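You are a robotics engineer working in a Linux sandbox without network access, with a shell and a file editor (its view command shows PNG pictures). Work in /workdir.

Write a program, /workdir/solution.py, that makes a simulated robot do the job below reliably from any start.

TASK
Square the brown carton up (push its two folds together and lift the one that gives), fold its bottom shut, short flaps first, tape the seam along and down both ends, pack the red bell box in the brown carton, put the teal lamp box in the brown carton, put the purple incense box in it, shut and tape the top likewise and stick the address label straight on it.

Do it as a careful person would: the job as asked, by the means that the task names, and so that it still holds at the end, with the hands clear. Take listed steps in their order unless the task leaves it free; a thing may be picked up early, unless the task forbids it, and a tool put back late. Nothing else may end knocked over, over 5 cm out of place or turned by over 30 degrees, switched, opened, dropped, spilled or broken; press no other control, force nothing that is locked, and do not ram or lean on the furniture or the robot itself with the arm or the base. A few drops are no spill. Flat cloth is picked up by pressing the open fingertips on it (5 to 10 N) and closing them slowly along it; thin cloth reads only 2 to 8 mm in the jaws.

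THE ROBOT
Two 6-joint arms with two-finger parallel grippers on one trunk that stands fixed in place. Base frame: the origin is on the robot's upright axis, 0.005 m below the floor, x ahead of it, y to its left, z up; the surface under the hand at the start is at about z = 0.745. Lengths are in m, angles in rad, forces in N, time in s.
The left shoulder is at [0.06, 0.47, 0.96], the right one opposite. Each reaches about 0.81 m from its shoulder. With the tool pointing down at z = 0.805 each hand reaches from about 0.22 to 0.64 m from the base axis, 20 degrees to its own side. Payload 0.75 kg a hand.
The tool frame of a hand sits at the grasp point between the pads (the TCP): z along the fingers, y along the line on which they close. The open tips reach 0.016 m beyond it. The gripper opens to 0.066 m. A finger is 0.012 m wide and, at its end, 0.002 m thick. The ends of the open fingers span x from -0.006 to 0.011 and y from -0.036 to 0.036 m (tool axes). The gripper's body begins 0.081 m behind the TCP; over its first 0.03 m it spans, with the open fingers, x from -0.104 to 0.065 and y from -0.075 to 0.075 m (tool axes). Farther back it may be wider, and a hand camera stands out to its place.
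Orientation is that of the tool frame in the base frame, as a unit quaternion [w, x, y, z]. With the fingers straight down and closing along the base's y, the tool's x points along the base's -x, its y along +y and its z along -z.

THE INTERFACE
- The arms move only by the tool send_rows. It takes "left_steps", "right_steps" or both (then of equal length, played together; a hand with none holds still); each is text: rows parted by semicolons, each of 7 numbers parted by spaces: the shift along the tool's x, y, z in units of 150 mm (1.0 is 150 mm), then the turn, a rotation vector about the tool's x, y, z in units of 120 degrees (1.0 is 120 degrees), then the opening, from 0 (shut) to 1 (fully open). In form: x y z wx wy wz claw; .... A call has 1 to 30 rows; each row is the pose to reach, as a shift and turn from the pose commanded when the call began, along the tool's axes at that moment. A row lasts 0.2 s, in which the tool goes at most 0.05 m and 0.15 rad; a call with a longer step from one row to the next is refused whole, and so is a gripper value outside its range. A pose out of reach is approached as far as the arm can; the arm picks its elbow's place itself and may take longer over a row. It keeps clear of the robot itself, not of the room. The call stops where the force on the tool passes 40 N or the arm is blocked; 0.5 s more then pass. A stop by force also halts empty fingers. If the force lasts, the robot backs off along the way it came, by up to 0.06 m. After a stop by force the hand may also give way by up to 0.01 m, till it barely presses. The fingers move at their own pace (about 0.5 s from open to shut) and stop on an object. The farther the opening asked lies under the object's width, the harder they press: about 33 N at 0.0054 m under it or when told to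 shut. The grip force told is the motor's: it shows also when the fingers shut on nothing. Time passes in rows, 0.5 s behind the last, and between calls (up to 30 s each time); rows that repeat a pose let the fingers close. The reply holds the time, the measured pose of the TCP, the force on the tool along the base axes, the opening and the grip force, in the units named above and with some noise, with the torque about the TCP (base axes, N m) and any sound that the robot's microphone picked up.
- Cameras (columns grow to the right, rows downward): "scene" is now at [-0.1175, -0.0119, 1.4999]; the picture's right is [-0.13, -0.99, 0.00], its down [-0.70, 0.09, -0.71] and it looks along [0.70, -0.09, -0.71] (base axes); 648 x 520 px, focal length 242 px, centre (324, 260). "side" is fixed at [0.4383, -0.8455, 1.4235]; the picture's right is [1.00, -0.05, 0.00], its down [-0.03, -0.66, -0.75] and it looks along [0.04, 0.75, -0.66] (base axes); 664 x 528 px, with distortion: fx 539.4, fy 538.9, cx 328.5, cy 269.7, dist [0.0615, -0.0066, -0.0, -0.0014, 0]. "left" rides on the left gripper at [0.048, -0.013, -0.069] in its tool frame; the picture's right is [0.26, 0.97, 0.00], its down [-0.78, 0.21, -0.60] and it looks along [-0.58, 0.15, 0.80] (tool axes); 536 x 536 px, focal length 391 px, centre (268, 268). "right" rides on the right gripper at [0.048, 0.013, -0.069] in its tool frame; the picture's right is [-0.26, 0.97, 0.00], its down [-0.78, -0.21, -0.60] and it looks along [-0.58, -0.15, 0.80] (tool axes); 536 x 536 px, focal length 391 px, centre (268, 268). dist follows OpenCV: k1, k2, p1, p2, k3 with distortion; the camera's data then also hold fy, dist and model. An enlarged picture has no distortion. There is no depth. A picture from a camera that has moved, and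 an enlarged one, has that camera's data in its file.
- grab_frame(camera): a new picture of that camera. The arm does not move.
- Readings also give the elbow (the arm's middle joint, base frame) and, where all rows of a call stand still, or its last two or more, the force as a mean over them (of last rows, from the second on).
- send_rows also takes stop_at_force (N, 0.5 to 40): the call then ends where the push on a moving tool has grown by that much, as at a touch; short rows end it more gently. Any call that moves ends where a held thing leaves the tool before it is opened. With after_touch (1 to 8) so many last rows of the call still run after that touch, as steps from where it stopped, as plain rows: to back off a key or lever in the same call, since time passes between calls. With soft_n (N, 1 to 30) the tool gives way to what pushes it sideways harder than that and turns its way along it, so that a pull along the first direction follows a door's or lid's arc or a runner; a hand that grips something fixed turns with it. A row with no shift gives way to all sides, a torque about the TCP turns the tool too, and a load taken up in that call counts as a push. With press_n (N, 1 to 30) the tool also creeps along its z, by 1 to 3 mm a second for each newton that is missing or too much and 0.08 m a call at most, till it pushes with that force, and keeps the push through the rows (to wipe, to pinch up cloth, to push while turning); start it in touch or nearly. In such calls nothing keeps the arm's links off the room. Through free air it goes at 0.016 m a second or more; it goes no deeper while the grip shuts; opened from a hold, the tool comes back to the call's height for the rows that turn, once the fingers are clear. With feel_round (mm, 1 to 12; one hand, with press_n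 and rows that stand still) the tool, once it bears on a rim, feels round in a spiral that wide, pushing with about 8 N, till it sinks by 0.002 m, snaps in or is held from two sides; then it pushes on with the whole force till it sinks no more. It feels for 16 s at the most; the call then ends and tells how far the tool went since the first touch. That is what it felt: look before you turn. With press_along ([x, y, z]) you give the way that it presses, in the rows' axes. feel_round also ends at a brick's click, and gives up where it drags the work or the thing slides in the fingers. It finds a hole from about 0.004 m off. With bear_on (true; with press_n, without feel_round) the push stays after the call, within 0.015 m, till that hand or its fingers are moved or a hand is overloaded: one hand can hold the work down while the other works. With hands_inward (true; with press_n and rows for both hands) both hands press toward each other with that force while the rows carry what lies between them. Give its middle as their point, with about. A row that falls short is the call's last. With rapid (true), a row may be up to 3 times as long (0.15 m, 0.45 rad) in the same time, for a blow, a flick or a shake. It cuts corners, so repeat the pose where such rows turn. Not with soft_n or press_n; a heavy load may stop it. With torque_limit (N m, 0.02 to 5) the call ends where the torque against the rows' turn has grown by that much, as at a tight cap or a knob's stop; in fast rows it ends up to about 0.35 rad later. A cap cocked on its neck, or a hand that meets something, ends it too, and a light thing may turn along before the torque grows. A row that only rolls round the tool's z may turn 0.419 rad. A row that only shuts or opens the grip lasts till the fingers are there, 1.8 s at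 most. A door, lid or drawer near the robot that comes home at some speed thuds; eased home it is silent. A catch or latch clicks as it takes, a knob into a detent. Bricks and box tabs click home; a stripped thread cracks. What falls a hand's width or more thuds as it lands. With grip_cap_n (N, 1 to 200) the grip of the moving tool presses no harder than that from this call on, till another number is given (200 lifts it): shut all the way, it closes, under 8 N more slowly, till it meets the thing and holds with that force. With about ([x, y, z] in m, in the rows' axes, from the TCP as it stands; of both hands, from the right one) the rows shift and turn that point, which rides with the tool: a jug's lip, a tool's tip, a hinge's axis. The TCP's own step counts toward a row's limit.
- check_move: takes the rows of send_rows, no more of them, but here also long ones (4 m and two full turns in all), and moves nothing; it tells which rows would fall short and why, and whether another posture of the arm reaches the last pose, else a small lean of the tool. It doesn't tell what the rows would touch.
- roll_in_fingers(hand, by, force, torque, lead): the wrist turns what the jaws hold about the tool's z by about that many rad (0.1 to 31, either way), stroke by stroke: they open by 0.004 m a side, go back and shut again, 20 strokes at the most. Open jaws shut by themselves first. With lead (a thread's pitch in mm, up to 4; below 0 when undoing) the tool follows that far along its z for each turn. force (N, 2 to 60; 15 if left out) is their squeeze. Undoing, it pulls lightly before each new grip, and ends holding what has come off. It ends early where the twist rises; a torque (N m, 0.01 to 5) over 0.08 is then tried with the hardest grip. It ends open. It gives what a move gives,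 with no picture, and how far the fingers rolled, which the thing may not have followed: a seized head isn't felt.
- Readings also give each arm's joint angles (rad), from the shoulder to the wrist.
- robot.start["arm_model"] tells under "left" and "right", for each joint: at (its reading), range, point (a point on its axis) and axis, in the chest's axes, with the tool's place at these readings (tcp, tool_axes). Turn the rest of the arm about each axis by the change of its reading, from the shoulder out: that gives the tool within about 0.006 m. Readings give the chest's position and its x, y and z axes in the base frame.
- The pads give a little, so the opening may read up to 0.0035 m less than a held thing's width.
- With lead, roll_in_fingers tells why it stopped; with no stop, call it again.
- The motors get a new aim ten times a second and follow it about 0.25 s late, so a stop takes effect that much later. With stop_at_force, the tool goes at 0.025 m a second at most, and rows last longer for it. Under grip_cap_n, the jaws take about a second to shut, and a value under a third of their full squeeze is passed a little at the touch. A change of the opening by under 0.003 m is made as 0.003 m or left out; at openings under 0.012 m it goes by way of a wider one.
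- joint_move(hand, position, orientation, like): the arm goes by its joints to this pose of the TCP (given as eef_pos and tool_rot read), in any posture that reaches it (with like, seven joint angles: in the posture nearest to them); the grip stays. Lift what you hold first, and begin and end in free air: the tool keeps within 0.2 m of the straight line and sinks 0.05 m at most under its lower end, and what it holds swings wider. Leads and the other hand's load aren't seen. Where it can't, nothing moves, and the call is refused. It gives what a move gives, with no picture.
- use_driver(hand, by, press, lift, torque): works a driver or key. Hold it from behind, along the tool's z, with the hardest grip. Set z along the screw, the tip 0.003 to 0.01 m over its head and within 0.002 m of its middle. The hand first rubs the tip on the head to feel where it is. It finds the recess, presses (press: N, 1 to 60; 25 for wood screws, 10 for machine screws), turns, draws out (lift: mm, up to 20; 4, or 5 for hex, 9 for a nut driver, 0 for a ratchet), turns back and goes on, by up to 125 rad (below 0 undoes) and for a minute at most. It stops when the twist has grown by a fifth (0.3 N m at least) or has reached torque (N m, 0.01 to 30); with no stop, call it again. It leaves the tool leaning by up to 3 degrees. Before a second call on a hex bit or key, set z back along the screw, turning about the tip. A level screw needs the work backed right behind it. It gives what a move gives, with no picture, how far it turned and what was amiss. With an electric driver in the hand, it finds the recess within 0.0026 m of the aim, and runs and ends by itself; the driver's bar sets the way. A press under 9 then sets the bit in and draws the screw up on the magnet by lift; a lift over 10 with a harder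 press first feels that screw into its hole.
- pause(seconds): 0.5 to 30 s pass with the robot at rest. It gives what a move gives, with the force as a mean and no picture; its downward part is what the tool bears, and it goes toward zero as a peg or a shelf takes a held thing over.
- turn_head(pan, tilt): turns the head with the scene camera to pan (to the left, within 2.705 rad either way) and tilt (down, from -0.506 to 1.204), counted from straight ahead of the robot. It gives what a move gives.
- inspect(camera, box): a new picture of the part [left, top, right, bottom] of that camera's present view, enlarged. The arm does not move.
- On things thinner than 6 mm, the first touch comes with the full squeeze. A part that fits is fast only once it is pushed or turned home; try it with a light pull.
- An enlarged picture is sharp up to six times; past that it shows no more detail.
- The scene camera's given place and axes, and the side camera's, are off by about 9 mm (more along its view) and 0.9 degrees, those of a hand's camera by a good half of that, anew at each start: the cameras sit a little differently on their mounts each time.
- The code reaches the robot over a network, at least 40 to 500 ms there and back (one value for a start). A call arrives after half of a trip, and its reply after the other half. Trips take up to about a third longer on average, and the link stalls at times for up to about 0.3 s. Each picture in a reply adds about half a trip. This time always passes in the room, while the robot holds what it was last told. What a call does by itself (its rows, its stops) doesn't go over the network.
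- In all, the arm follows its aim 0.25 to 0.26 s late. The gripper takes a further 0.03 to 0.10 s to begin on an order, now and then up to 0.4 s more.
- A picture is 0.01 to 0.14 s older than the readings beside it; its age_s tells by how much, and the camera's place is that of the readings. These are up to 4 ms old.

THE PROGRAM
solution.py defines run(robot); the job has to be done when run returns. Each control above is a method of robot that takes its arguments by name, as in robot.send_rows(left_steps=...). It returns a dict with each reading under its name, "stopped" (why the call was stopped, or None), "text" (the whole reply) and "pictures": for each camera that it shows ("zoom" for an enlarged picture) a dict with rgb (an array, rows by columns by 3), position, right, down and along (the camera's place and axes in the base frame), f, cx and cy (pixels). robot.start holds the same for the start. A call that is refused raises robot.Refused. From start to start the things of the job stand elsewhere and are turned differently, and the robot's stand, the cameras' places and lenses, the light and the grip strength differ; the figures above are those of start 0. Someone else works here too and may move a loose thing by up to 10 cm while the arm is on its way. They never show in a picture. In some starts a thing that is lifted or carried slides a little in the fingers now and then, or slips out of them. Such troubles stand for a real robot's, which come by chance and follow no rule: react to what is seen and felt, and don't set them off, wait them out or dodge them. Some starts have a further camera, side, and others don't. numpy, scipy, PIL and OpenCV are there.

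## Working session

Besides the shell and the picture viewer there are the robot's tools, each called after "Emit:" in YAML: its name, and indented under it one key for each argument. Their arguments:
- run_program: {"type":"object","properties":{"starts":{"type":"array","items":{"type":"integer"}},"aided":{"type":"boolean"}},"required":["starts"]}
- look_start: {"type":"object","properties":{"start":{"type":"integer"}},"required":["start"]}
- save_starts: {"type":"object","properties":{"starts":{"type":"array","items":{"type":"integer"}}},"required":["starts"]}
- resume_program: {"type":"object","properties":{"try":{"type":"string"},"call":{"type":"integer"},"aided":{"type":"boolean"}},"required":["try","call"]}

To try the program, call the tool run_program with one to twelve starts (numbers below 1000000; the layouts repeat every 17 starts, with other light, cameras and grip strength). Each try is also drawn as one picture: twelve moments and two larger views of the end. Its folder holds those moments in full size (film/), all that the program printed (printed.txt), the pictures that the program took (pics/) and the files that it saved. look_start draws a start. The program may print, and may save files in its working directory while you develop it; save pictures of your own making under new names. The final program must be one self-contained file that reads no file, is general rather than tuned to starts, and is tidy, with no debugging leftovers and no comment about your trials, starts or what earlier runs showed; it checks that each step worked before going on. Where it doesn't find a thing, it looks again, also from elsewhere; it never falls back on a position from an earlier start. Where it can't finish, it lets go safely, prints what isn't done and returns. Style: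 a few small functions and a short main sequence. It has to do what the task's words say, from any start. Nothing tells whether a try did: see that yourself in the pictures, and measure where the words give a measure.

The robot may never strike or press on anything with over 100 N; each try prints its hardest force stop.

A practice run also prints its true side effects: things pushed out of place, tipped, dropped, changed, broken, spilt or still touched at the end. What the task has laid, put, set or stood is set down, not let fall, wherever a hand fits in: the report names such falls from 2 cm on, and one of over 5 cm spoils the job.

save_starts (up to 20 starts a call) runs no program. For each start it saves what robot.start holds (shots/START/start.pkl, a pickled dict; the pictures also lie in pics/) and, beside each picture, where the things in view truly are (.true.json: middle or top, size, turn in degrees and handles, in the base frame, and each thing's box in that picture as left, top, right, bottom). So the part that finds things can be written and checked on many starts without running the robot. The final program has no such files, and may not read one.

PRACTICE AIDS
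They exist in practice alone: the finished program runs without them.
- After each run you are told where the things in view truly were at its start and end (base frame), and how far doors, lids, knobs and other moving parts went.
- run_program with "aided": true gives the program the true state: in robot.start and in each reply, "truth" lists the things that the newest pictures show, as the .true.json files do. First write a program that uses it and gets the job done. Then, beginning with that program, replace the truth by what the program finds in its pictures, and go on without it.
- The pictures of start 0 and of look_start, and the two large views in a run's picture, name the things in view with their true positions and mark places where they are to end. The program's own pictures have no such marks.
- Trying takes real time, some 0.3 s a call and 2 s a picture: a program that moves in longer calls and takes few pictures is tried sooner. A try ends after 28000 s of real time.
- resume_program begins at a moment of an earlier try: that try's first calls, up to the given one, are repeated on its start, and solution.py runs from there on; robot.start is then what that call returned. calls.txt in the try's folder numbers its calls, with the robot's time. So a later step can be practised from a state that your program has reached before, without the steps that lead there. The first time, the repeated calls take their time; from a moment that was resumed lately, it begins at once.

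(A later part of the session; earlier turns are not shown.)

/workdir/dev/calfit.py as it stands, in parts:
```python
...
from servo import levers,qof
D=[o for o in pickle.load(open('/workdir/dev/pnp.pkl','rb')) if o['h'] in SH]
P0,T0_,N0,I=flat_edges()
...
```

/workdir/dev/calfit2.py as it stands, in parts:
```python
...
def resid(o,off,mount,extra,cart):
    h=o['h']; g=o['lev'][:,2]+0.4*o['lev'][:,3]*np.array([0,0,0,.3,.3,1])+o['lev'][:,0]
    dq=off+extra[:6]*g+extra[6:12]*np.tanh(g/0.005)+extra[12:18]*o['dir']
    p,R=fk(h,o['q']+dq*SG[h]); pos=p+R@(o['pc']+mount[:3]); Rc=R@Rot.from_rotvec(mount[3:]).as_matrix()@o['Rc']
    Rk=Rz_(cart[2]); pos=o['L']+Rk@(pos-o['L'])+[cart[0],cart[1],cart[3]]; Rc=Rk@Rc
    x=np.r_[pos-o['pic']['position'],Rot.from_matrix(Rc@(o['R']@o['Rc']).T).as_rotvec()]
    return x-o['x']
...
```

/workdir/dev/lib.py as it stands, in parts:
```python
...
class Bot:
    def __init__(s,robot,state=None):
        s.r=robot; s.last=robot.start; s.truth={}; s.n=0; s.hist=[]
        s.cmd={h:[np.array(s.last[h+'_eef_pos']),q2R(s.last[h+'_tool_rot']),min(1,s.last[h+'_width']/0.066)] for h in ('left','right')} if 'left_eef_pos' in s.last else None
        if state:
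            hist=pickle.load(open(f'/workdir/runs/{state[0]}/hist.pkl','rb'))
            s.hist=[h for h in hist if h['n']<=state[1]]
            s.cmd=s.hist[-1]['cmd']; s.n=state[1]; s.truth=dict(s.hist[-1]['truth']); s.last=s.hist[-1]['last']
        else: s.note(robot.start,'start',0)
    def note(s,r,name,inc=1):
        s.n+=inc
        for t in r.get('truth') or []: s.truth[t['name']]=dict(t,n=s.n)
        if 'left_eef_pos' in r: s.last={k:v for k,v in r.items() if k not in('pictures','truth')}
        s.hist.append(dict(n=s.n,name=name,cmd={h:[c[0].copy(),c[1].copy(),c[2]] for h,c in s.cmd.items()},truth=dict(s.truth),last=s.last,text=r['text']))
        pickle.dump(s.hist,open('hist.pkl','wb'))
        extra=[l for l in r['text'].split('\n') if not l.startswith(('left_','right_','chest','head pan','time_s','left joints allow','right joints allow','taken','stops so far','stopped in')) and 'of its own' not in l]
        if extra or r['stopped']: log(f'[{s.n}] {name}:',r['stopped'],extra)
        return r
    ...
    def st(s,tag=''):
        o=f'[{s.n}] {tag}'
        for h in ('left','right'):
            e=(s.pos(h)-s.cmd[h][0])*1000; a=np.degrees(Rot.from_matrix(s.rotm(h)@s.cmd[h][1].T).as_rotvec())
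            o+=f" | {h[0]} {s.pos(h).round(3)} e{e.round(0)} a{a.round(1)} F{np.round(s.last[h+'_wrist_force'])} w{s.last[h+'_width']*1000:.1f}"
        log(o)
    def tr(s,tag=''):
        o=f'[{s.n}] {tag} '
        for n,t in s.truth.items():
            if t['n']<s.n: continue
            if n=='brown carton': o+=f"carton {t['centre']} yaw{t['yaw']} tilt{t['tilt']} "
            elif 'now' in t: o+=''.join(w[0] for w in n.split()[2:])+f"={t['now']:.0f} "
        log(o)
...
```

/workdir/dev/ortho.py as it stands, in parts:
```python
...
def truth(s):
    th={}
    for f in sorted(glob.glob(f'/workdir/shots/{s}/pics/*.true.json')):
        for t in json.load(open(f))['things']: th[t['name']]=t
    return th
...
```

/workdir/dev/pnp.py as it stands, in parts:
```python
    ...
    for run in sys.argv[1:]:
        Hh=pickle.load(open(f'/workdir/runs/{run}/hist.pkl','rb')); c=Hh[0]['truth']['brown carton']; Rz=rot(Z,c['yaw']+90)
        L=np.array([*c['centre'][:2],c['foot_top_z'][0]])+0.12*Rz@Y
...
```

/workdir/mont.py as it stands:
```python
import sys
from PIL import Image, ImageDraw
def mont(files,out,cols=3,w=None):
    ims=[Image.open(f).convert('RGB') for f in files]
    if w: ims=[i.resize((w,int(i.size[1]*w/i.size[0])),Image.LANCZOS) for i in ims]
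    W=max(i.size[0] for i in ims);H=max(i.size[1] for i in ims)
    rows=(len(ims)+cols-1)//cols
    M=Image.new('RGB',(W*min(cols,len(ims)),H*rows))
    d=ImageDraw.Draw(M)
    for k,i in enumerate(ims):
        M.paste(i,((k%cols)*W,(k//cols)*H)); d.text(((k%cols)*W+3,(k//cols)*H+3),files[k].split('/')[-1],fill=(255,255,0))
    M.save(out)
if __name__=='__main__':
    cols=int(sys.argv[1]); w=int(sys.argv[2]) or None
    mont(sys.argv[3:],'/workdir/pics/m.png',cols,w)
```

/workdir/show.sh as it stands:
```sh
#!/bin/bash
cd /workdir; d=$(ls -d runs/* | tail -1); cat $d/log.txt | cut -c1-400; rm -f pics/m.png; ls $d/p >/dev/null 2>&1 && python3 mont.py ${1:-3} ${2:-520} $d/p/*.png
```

```bash
cd /workdir/dev; cat > core.py <<'EOF'
import numpy as np
import cv2
from scipy.optimize import least_squares
from scipy.spatial.transform import Rotation

X, Y, Z = np.eye(3)


class Failed(Exception):
    """A step of the job could not be done."""


# ---------------------------------------------------------------- geometry

def unit(v):
    return np.asarray(v, float) / np.linalg.norm(v)


def turn(vector):
    return Rotation.from_rotvec(vector).as_matrix()


def rot(axis, degrees):
    return turn(unit(axis) * np.radians(degrees))


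def rotvec(R):
    return Rotation.from_matrix(R).as_rotvec()


def frame(z, y):
    """Tool axes with the fingers along z that close along y."""
    z = unit(z)
    y = unit(y - z * (y @ z))
    return np.column_stack([np.cross(y, z), y, z])


def between(a, b, step, swing):
    """Poses from a (left out) to b, at most step metres and swing radians apart."""
    spin = rotvec(a[1].T @ b[1])
    n = int(np.ceil(max(np.linalg.norm(b[0] - a[0]) / step, np.linalg.norm(spin) / swing, 1e-6)))
    return [(a[0] + k / n * (b[0] - a[0]), a[1] @ turn(k / n * spin)) for k in range(1, n + 1)]


# ---------------------------------------------------------------- arms

UPPER, FORE, HAND = np.array([0.06, 0, 0.3]), 0.3, 0.1997
TOOL = np.array([[0, 0, 1], [0, 1, 0], [-1, 0, 0.0]])
LOWEST = np.array([-3.054, -1.815, 0.035, -3.054, -1.832, -3.054])
HIGHEST = np.array([3.054, 1.221, 3.106, 3.054, 2.199, 3.054])
JAWS = 0.066
# A joint comes to rest off its command by its sag (linear in the levers of elbow,
# wrist, hand and camera) and by its friction, which grows with that sag.
SAG = np.array([[0, 0, 0, 0], [0.0334, -0.0033, 0.0276, -0.0035], [0, -0.0027, 0.028, -0.0077],
                [0, 0, 0.0728, 0.0118], [0, 0, 0.0233, 0.0118], [0, 0, 0, 0.025]])
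BIAS = np.array([0, 0.0078, -0.0025, 0, 0, 0])
FRICTION = np.array([0.0028, 0.0107, 0.0053, 0.0032, 0.0043, 0.0038])
LOAD_FRICTION = np.array([0, 0.593, 0.384, 0, 0, 0])
STIFFNESS = np.array([170, 170, 300, 60, 150, 18.0])


class Arm:
    """One arm: its true pose, and the commands that bring it to a true pose."""

    def __init__(self, name, reply):
        self.name = name
        self.side = 1 if name == "left" else -1
        self.shoulder = np.array([0.06, 0.47 * self.side, 0.96])
        self.signs = np.array([-self.side, 1, 1, -self.side, 1, -self.side])
        self.offsets = np.zeros(6)
        self.mount = np.zeros(6)
        self.weight = 0.0
        self.grip = min(1.0, reply[name + "_width"] / JAWS)
        self.read(reply)
        self.halt()

    def read(self, reply):
        w, x, y, z = reply[self.name + "_tool_rot"]
        self.told = np.array(reply[self.name + "_eef_pos"]), Rotation.from_quat([x, y, z, w]).as_matrix()
        angles = np.delete(reply[self.name + "_joint angles"], 2) * self.signs
        self.q = self.angles(*self.told, angles)
        self.width = reply[self.name + "_width"]
        self.force = np.array(reply[self.name + "_wrist_force"])

    def halt(self):
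        self.aim, self.goal, self.heading = self.told, self.pose, np.zeros(6)
        self.push = np.zeros(3)

    @property
    def pose(self):
        return self.chain(self.q + self.offsets)[:2]

    def chain(self, q):
        """Tool place and axes, and each joint's axis and place, at joint angles q."""
        waist = turn(q[0] * Z)
        elbow = self.shoulder + waist @ turn(q[1] * Y) @ UPPER
        fore = waist @ turn((q[1] + q[2] - np.pi / 2) * Y)
        wrist = elbow + FORE * fore[:, 0]
        rolled = fore @ turn(q[3] * X)
        hand = rolled @ turn(q[4] * Y) @ turn(q[5] * X)
        axes = np.array([Z, waist[:, 1], waist[:, 1], fore[:, 0], rolled[:, 1], hand[:, 0]])
        places = np.array([self.shoulder, self.shoulder, elbow, wrist, wrist, wrist])
        return wrist + HAND * hand[:, 0], hand @ TOOL, axes, places

    def reach(self, p, R):
        return np.linalg.norm(p - HAND * R[:, 2] - self.shoulder)

    def angles(self, p, R, near):
        """The joint angles of a tool pose, in the wrist posture closest to near."""
        wrist = p - HAND * R[:, 2] - self.shoulder
        upper, bend = np.linalg.norm(UPPER), np.arctan2(UPPER[0], UPPER[2])
        far = min(np.linalg.norm(wrist), upper + FORE - 1e-6)
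        waist = np.arctan2(wrist[1], wrist[0])
        lift = np.arctan2(np.hypot(*wrist[:2]), wrist[2]) - bend
        lift -= np.arccos((upper ** 2 + far ** 2 - FORE ** 2) / (2 * upper * far))
        elbow = np.pi + bend - np.arccos((upper ** 2 + FORE ** 2 - far ** 2) / (2 * upper * FORE))
        M = (turn(waist * Z) @ turn((lift + elbow - np.pi / 2) * Y)).T @ R @ TOOL.T
        one = np.array([np.arctan2(M[1, 0], -M[2, 0]), np.arccos(np.clip(M[0, 0], -1, 1)),
                        np.arctan2(M[0, 1], M[0, 2])])
        other = one * [1, -1, 1] - np.pi * np.sign(one) * [1, 0, 1]
        return np.r_[waist, lift, elbow, min(one, other, key=lambda w: np.abs(w - near[3:]).sum())]

    def command(self, q, push):
        """The pose to ask for so that the true joints reach q and the tool pushes with push."""
        p, R, axes, places = self.chain(q)
        spots = np.array([places[2], places[3], places[3] + 0.1 * R[:, 2]])
        arms = np.concatenate([spots[None] - places[:, None], np.tile(-0.1 * R[:, 0], (6, 1, 1))], axis=1)
        sag = (SAG * np.cross(arms, axes[:, None])[..., 2]).sum(axis=1)
        effort = np.cross(axes, p - places) @ (push + self.weight * Z) / STIFFNESS
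        friction = FRICTION + LOAD_FRICTION * np.abs(sag)
        return self.chain(q - self.offsets - sag - BIAS + effort + self.heading * friction)[:2]

    def commands(self, path):
        """The commands for a path of (true pose, opening, push)."""
        q = self.angles(*self.goal, self.q)
        out = []
        for pose, grip, push in path:
            before, q = q, self.angles(*pose, q)
            motors = q - self.offsets
            if self.reach(*pose) > 0.6 or (motors < LOWEST).any() or (motors > HIGHEST).any():
                raise Failed(f"the {self.name} hand cannot reach {pose[0].round(3)} {self.reach(*pose):.3f} {motors.round(2)}")
            self.heading = np.clip(self.heading + (q - before) / 0.002, -1, 1)
            out.append((self.command(q, push), grip))
        return out


class Body:
    """The robot with both arms."""

    def __init__(self, robot):
        self.robot = robot
        self.left, self.right = Arm("left", robot.start), Arm("right", robot.start)

    def call(self, control, **arguments):
        reply = getattr(self.robot, control)(**arguments)
        if "left_eef_pos" in reply:
            self.left.read(reply)
            self.right.read(reply)
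        return reply

    def jump(self, arm, p, R, near=np.zeros(6)):
        """Go through free air by the joints."""
        q = arm.angles(p, R, near) - arm.offsets
        aim = arm.chain(q)[:2]
        x, y, z, w = Rotation.from_matrix(aim[1]).as_quat().tolist()
        reply = self.call("joint_move", hand=arm.name, position=aim[0].tolist(), orientation=[w, x, y, z],
                          like=np.insert(q * arm.signs, 2, 0).tolist())
        arm.halt()
        if reply["stopped"]:
            raise Failed(f"the {arm.name} arm met something on its way")
        arm.aim = aim

    def move(self, left=(), right=(), step=0.025, swing=0.1):
        """Lead the hands together through their waypoints; False if the robot stopped short.

        A waypoint is (place, axes[, opening[, push]]).
        """
        ways = {arm: way for arm, way in ((self.left, left), (self.right, right)) if way}
        paths = {arm: [(arm.goal, arm.grip, arm.push)] for arm in ways}
        for i in range(max(map(len, ways.values()))):
            ends = {arm: way[min(i, len(way) - 1)] for arm, way in ways.items()}
            n = max(len(between(paths[arm][-1][0], end, step, swing)) for arm, end in ends.items())
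            for arm, end in ends.items():
                (p, R), grip, push = paths[arm][-1]
                grip, more = end[2] if len(end) > 2 else grip, (end[3] if len(end) > 3 else 0) - push
                spin = rotvec(R.T @ end[1])
                paths[arm] += [((p + a * (end[0] - p), R @ turn(a * spin)), grip, push + a * more)
                               for a in np.arange(1, n + 1) / n]
        rows = self.close_rows({arm: arm.commands(path[1:]) for arm, path in paths.items()})
        for first in range(0, len(rows), 30):
            if not self.send(rows[first:first + 30]):
                return False
        for arm, path in paths.items():
            arm.goal, arm.grip, arm.push = path[-1]
        return True

    @staticmethod
    def close_rows(commands):
        """The hands' commands as common rows, none longer than the robot takes."""
        rows, last = [], {arm: arm.aim for arm in commands}
        for aims in zip(*commands.values()):
            aims = dict(zip(commands, aims))
            parts = {arm: between(last[arm], aims[arm][0], 0.048, 0.145) for arm in aims}
            for k in range(max(map(len, parts.values()))):
                rows.append({arm: (part[min(k, len(part) - 1)], aims[arm][1]) for arm, part in parts.items()})
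            last = {arm: aims[arm][0] for arm in aims}
        return rows

    def send(self, rows):
        steps = {}
        for arm in rows[0]:
            p0, R0 = arm.aim
            numbers = [np.r_[R0.T @ (p - p0) / 0.15, np.degrees(rotvec(R0.T @ R)) / 120, grip]
                       for (p, R), grip in (row[arm] for row in rows)]
            steps[arm.name + "_steps"] = ";".join(" ".join(f"{x:.5f}" for x in row) for row in numbers)
        stopped = self.call("send_rows", **steps)["stopped"]
        for arm, (aim, grip) in rows[-1].items():
            arm.aim, arm.grip = aim, grip
            if stopped:
                arm.halt()
        return not stopped

    def go(self, arm, *way, **pace):
        return self.move(**{arm.name: way}, **pace)

    def open(self, arm, grip):
        return self.send([{arm: (arm.aim, grip)}])


def tips(point, R, grip, push=0, finger=0):
    """The waypoint that puts the fingertips' middle (or one finger, +1 or -1) on a point."""
    return point - R @ [0.003, finger * grip * JAWS / 2, 0.016], R, grip, push
EOF
cat > dbg.py <<'EOF'
"""Practice-only wrapper: logs, truth, saved pictures, resumable state."""
import pickle, json, os, copy
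import numpy as np
from core import *
import core
np.set_printoptions(precision=4, suppress=True, linewidth=200)
def log(*a):
    with open('log.txt','a') as f: print(*a,file=f)
OFF0={'left':np.radians([-.06,-.11,-.33,-.38,.57,-4.43]),'right':np.radians([-1.44,-.25,-.01,3.52,1.35,-.77])}
def proj(pic,P):
    d=np.asarray(P,float)-np.array(pic['position']); z=d@np.array(pic['along'])
    return np.stack([pic['cx']+pic['f']*(d@np.array(pic['right']))/z,pic['cy']+pic['f']*(d@np.array(pic['down']))/z],-1)
class Dev(Body):
    def __init__(s,robot,state=None):
        s.n=0; s.truth={}; s.states={}; s.robot=robot
        if state and os.path.exists(f'/workdir/runs/{state[0]}/states.pkl'):
            s.states={k:v for k,v in pickle.load(open(f'/workdir/runs/{state[0]}/states.pkl','rb')).items() if k<=state[1]}
            s.__dict__.update(copy.deepcopy(s.states[state[1]]))
        elif state:
            h=[h for h in pickle.load(open(f'/workdir/runs/{state[0]}/hist.pkl','rb')) if h['n']<=state[1]][-1]
            s.n=state[1]; s.truth=h['truth']; s.left,s.right=Arm('left',h['last']),Arm('right',h['last'])
            for a in (s.left,s.right): a.offsets=OFF0[a.name]; a.halt(); a.aim=tuple(h['cmd'][a.name][:2]); a.grip=h['cmd'][a.name][2]
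        else:
            Body.__init__(s,robot); s.keep(robot.start)
            for a in (s.left,s.right): a.offsets=OFF0[a.name]; a.halt()
    def keep(s,r):
        for t in r.get('truth') or []: s.truth[t['name']]=dict(t,n=s.n)
    def save(s):
        s.states[s.n]=copy.deepcopy({k:v for k,v in s.__dict__.items() if k not in('robot','states')}); pickle.dump(s.states,open('states.pkl','wb'))
    def call(s,control,**k):
        s.save(); s.n+=1
        r=Body.call(s,control,**k); s.keep(r)
        extra=[l for l in r['text'].split('\n') if not l.startswith(('left_','right_','chest','head pan','time_s','left joints allow','right joints allow','taken','stops so far','stopped in')) and 'of its own' not in l]
        if extra or r['stopped']: log(f'[{s.n}] {control}:',r['stopped'],extra)
        for cam,p in (r.get('pictures') or {}).items():
            os.makedirs('p',exist_ok=True); name=f"p/{s.n:03d}_{k.get('camera',cam)}"
            cv2.imwrite(name+'.png',p['rgb'][...,::-1]); json.dump({a:(v.tolist() if hasattr(v,'tolist') else v) for a,v in p.items() if a!='rgb'},open(name+'.json','w'))
        return r
    def st(s,tag='',arms='lr'):
        o=f'[{s.n}] {tag}'
        for a in (s.left,s.right):
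            if a.name[0] in arms: o+=f" | {a.name[0]} {a.pose[0].round(3)} e{((a.pose[0]-a.goal[0])*1000).round().astype(int)} a{np.degrees(np.linalg.norm(rotvec(a.pose[1]@a.goal[1].T))):.1f} F{a.force.round().astype(int)} w{a.width*1000:.1f} r{a.reach(*a.pose):.2f}"
        log(o)
    def tr(s,tag=''):
        o=f'     {tag} '
        for n,t in sorted(s.truth.items()):
            if t['n']<s.n: continue
            if n=='brown carton': o+=f"carton {t['centre']} yaw{t['yaw']} tilt{t['tilt']} "
            elif 'now' in t and (abs(t['now'])>=1) and 'back wall' not in n: o+=''.join(w[0] for w in n.split()[2:])+f"={t['now']:.0f} "
        log(o)
    def view(s,P,half,cam='scene'):
        ref=pickle.load(open('/workdir/shots/0/start.pkl','rb'))['pictures'][cam]
        uv=proj(ref,P); k=ref['f']*half/((np.asarray(P)-ref['position'])@np.array(ref['along']))
        return s.call('inspect',camera=cam,box=[int(x) for x in (max(0,uv[0]-1.25*k),max(0,uv[1]-k),min(2*ref['cx'],uv[0]+1.25*k),min(2*ref['cy']-12,uv[1]+k))])
    def rep(s,tag,P=None,half=0.22,arms='lr',cam='scene'):
        s.st(tag,arms); s.tr()
        if P is not None: s.view(P,half,cam)
        s.save()
EOF
cd ..; cat > solution.py <<'EOF'
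import sys; sys.path.insert(0,'/workdir/dev')
from dbg import *
def run(robot):
    b=Dev(robot,('019_start0',43)); l,r=b.left,b.right
    Rz=rot(Z,6); v=Rz@X; u=-Rz@Y
    B=np.array([0.442,-0.331,0.914]); V=np.array([0.42,-0.25,0.9])
    b.move(left=[(l.goal[0]+0.15*Z,l.goal[1]),(l.goal[0]+0.22*Z+0.25*Y,l.goal[1])],right=[(r.goal[0]+0.05*Z,r.goal[1])])
    R=frame(v,-Z)
    b.jump(r,*tips(B-0.16*v+0.08*Z,R,1)[:2],near=np.array([0,0,0,-1.5,1,0]))
    b.go(r,tips(B-0.16*v,R,0.4)); b.rep('before',V,arms='r'); log(r.q)
    b.go(r,tips(B-0.036*v,R,0.4),step=0.01); b.rep('in',arms='r')
    b.open(r,0); b.rep('pinch',V,arms='r')
    G=B-0.036*v
    b.go(r,tips(G+0.04*Z,R,0),step=0.008); b.rep('lift',arms='r')
    b.go(r,tips(G+0.11*Z+0.03*v-0.05*u,rot(u,-30)@R,0),step=0.01,swing=0.05); b.rep('30',V,arms='r')
    b.go(r,tips(G+0.11*Z+0.04*v-0.1*u,rot(u,-60)@R,0),step=0.01,swing=0.05); b.rep('60',arms='r')
    G=np.array([0.46,-0.15,0.745+0.176])
    b.go(r,tips(G+0.05*Z,rot(u,-90)@R,0),step=0.01,swing=0.05); b.rep('90',V,arms='r'); b.view(V,0.3,'side')
    b.go(r,tips(G,rot(u,-90)@R,0),step=0.006); b.rep('down',arms='r')
    b.open(r,0.4); b.go(r,tips(G+0.13*Z,rot(u,-90)@R,0.4),step=0.012); b.rep('free',V,arms='r')
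EOF
```

```text
(no output)
```

Emit:
resume_program:
  try: "019_start0"
  call: 43
  aided: true

```text
start 0: the program ran to its end; ended at 106 s after 18 calls; force stops 0; side effects: none; picture: runs/025_start0/film.png
truly, at the start (base frame, m): brown carton middle [0.411, -0.132, 0.747], turned -82.0 degrees; red bell box middle [0.431, 0.189, 0.794], turned -82.0 degrees; brown carton inside top [0.367, -0.138, 0.833], turned -82.0 degrees; teal lamp box middle [0.445, 0.09, 0.787], turned -82.0 degrees; purple incense box middle [0.522, 0.151, 0.775], turned -82.0 degrees; address label middle [0.3, 0.12, 0.832], turned -82.0 degrees; label feeder middle [0.325, 0.124, 0.794], turned -82.0 degrees; order board middle [0.394, 0.133, 0.751], turned -82.0 degrees; brown carton back bottom flap middle [0.342, -0.313, 0.756], turned to 0.0 degrees (shut 90.0, open 0.0); brown carton front bottom flap middle [0.318, -0.145, 0.747], turned to 0.0 degrees (shut 90.0, open 0.0); brown carton back wall middle [0.435, -0.3, 0.756], turned to 178.0 degrees (shut 90.0, open 0.0); brown carton left bottom flap middle [0.317, -0.11, 0.753], turned to 0.0 degrees (shut 90.0, open 0.0); brown carton left wall middle [0.406, -0.097, 0.753], turned to 2.0 degrees (shut 90.0, open 0.0); brown carton right bottom flap middle [0.351, -0.348, 0.75], turned to -0.0 degrees (shut 90.0, open 0.0); brown carton right wall middle [0.44, -0.335, 0.75], turned to 2.0 degrees (shut 90.0, open 0.0); brown carton left top flap middle [0.495, -0.085, 0.753], turned to 0.0 degrees (shut 90.0, open 0.0)
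truly, at the end (base frame, m): brown carton middle [0.491, -0.279, 0.747], turned -80.0 degrees; red bell box middle [0.431, 0.189, 0.794], turned -82.0 degrees; teal lamp box middle [0.445, 0.09, 0.787], turned -82.0 degrees; purple incense box middle [0.522, 0.151, 0.775], turned -82.0 degrees; address label middle [0.3, 0.12, 0.832], turned -82.0 degrees; label feeder middle [0.325, 0.124, 0.794], turned -82.0 degrees; order board middle [0.394, 0.133, 0.751], turned -82.0 degrees; brown carton left wall middle [0.476, -0.193, 0.827], turned to 65.8 degrees (shut 90.0, open 0.0); brown carton back wall middle [0.503, -0.347, 0.905], turned to 114.2 degrees (shut 90.0, open 0.0); brown carton left bottom flap middle [0.387, -0.209, 0.827], turned to 0.0 degrees (shut 90.0, open 0.0); brown carton left top flap middle [0.564, -0.177, 0.827], turned to 0.0 degrees (shut 90.0, open 0.0); brown carton back bottom flap middle [0.411, -0.364, 0.904], turned to 1.7 degrees (shut 90.0, open 0.0); brown carton back top flap middle [0.595, -0.331, 0.905], turned to 0.0 degrees (shut 90.0, open 0.0); brown carton front bottom flap middle [0.398, -0.295, 0.747], turned to 0.0 degrees (shut 90.0, open 0.0); brown carton front top flap middle [0.583, -0.262, 0.747], turned to 0.1 degrees (shut 90.0, open 0.0); brown carton right wall middle [0.518, -0.433, 0.825], turned to 65.8 degrees (shut 90.0, open 0.0)
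truly, parts that move: brown carton back bottom flap turns from 90 (shut) to 0 (open) degrees: 0 at the start, 0 to 1.8 on the way, 1.7 at the end; brown carton front bottom flap turns from 90 (shut) to 0 (open) degrees: 0 at the start, 0 to 0 on the way, 0 at the end; brown carton back wall turns from 90 (shut) to 0 (open) degrees: 178 at the start, 105.2 to 178 on the way, 114.2 at the end; brown carton left bottom flap turns from 90 (shut) to 0 (open) degrees: 0 at the start, 0 to 0 on the way, 0 at the end; brown carton left wall turns from 90 (shut) to 0 (open) degrees: 2 at the start, 2 to 74.8 on the way, 65.8 at the end; brown carton right bottom flap turns from 90 (shut) to 0 (open) degrees: -0 at the start, -0 to -0 on the way, -0 at the end; brown carton right wall turns from 90 (shut) to 0 (open) degrees: 2 at the start, 2 to 74.8 on the way, 65.8 at the end; brown carton left top flap turns from 90 (shut) to 0 (open) degrees: 0 at the start, 0 to 0 on the way, 0 at the end
```

```bash
cd /workdir; ./show.sh 3 450
```

```text
[46] send_rows: None ["right hand out of reach, approached as far as the arm can: row 4 (row 4: the arm would meet the robot's body; short by 0.018 m and 0.017 rad)"]
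[46] before | r [ 0.268 -0.349  0.932] e[ 2 -2 18] a0.6 F[-2 -3  9] w25.9 r0.10
      carton [0.438, -0.287, 0.747] yaw-84.0 tilt0 lw=75 rw=75 
[ 1.4974  0.3098  2.9972 -1.8405  1.5812  1.7356]
[48] in | r [ 0.39  -0.332  0.942] e[ 0  1 28] a1.9 F[-6 -4  4] w25.9 r0.18
      carton [0.491, -0.279, 0.747] yaw-80.0 tilt0 bbf=2 lw=66 rw=66 
[49] pinch | r [ 0.39  -0.332  0.941] e[ 0  2 27] a1.5 F[-5 -4  3] w0.0 r0.18
      carton [0.491, -0.279, 0.747] yaw-80.0 tilt0 bbf=2 lw=66 rw=66 
[51] lift | r [ 0.389 -0.333  0.972] e[-1  0 18] a0.5 F[  4   3 -13] w0.0 r0.17
      carton [0.491, -0.279, 0.747] yaw-80.0 tilt0 bbf=2 lw=66 rw=66 
[52] 30 | r [ 0.415 -0.276  1.053] e[-2  4 21] a1.1 F[-4 -5 -4] w0.0 r0.32
      carton [0.491, -0.279, 0.747] yaw-80.0 tilt0 bbf=2 lw=66 rw=66 
[54] 60 | r [ 0.426 -0.226  1.055] e[-1  3 18] a0.8 F[-8 -7 -5] w0.0 r0.44
      carton [0.491, -0.279, 0.747] yaw-80.0 tilt0 bbf=2 lw=66 rw=66 
[55] 90 | r [ 0.459 -0.145  1.005] e[-1  2 18] a0.9 F[-15 -12  -7] w0.0 r0.57
      carton [0.491, -0.279, 0.747] yaw-80.0 tilt0 bbf=2 lw=66 rw=66 
[58] down | r [ 0.458 -0.145  0.951] e[-1  2 14] a0.8 F[6 4 5] w0.0 r0.55
      carton [0.491, -0.279, 0.747] yaw-80.0 tilt0 bbf=2 lw=66 rw=66 
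[60] send_rows: None ['right hand out of reach, approached as far as the arm can: row 11 (row 11: the arm is stretched; short by 0.004 m and 0.0 rad)']
[60] free | r [ 0.458 -0.146  1.081] e[-1  1 14] a1.1 F[-11 -10  -7] w25.9 r0.60
      carton [0.491, -0.279, 0.747] yaw-80.0 tilt0 bbf=2 lw=66 rw=66 
```

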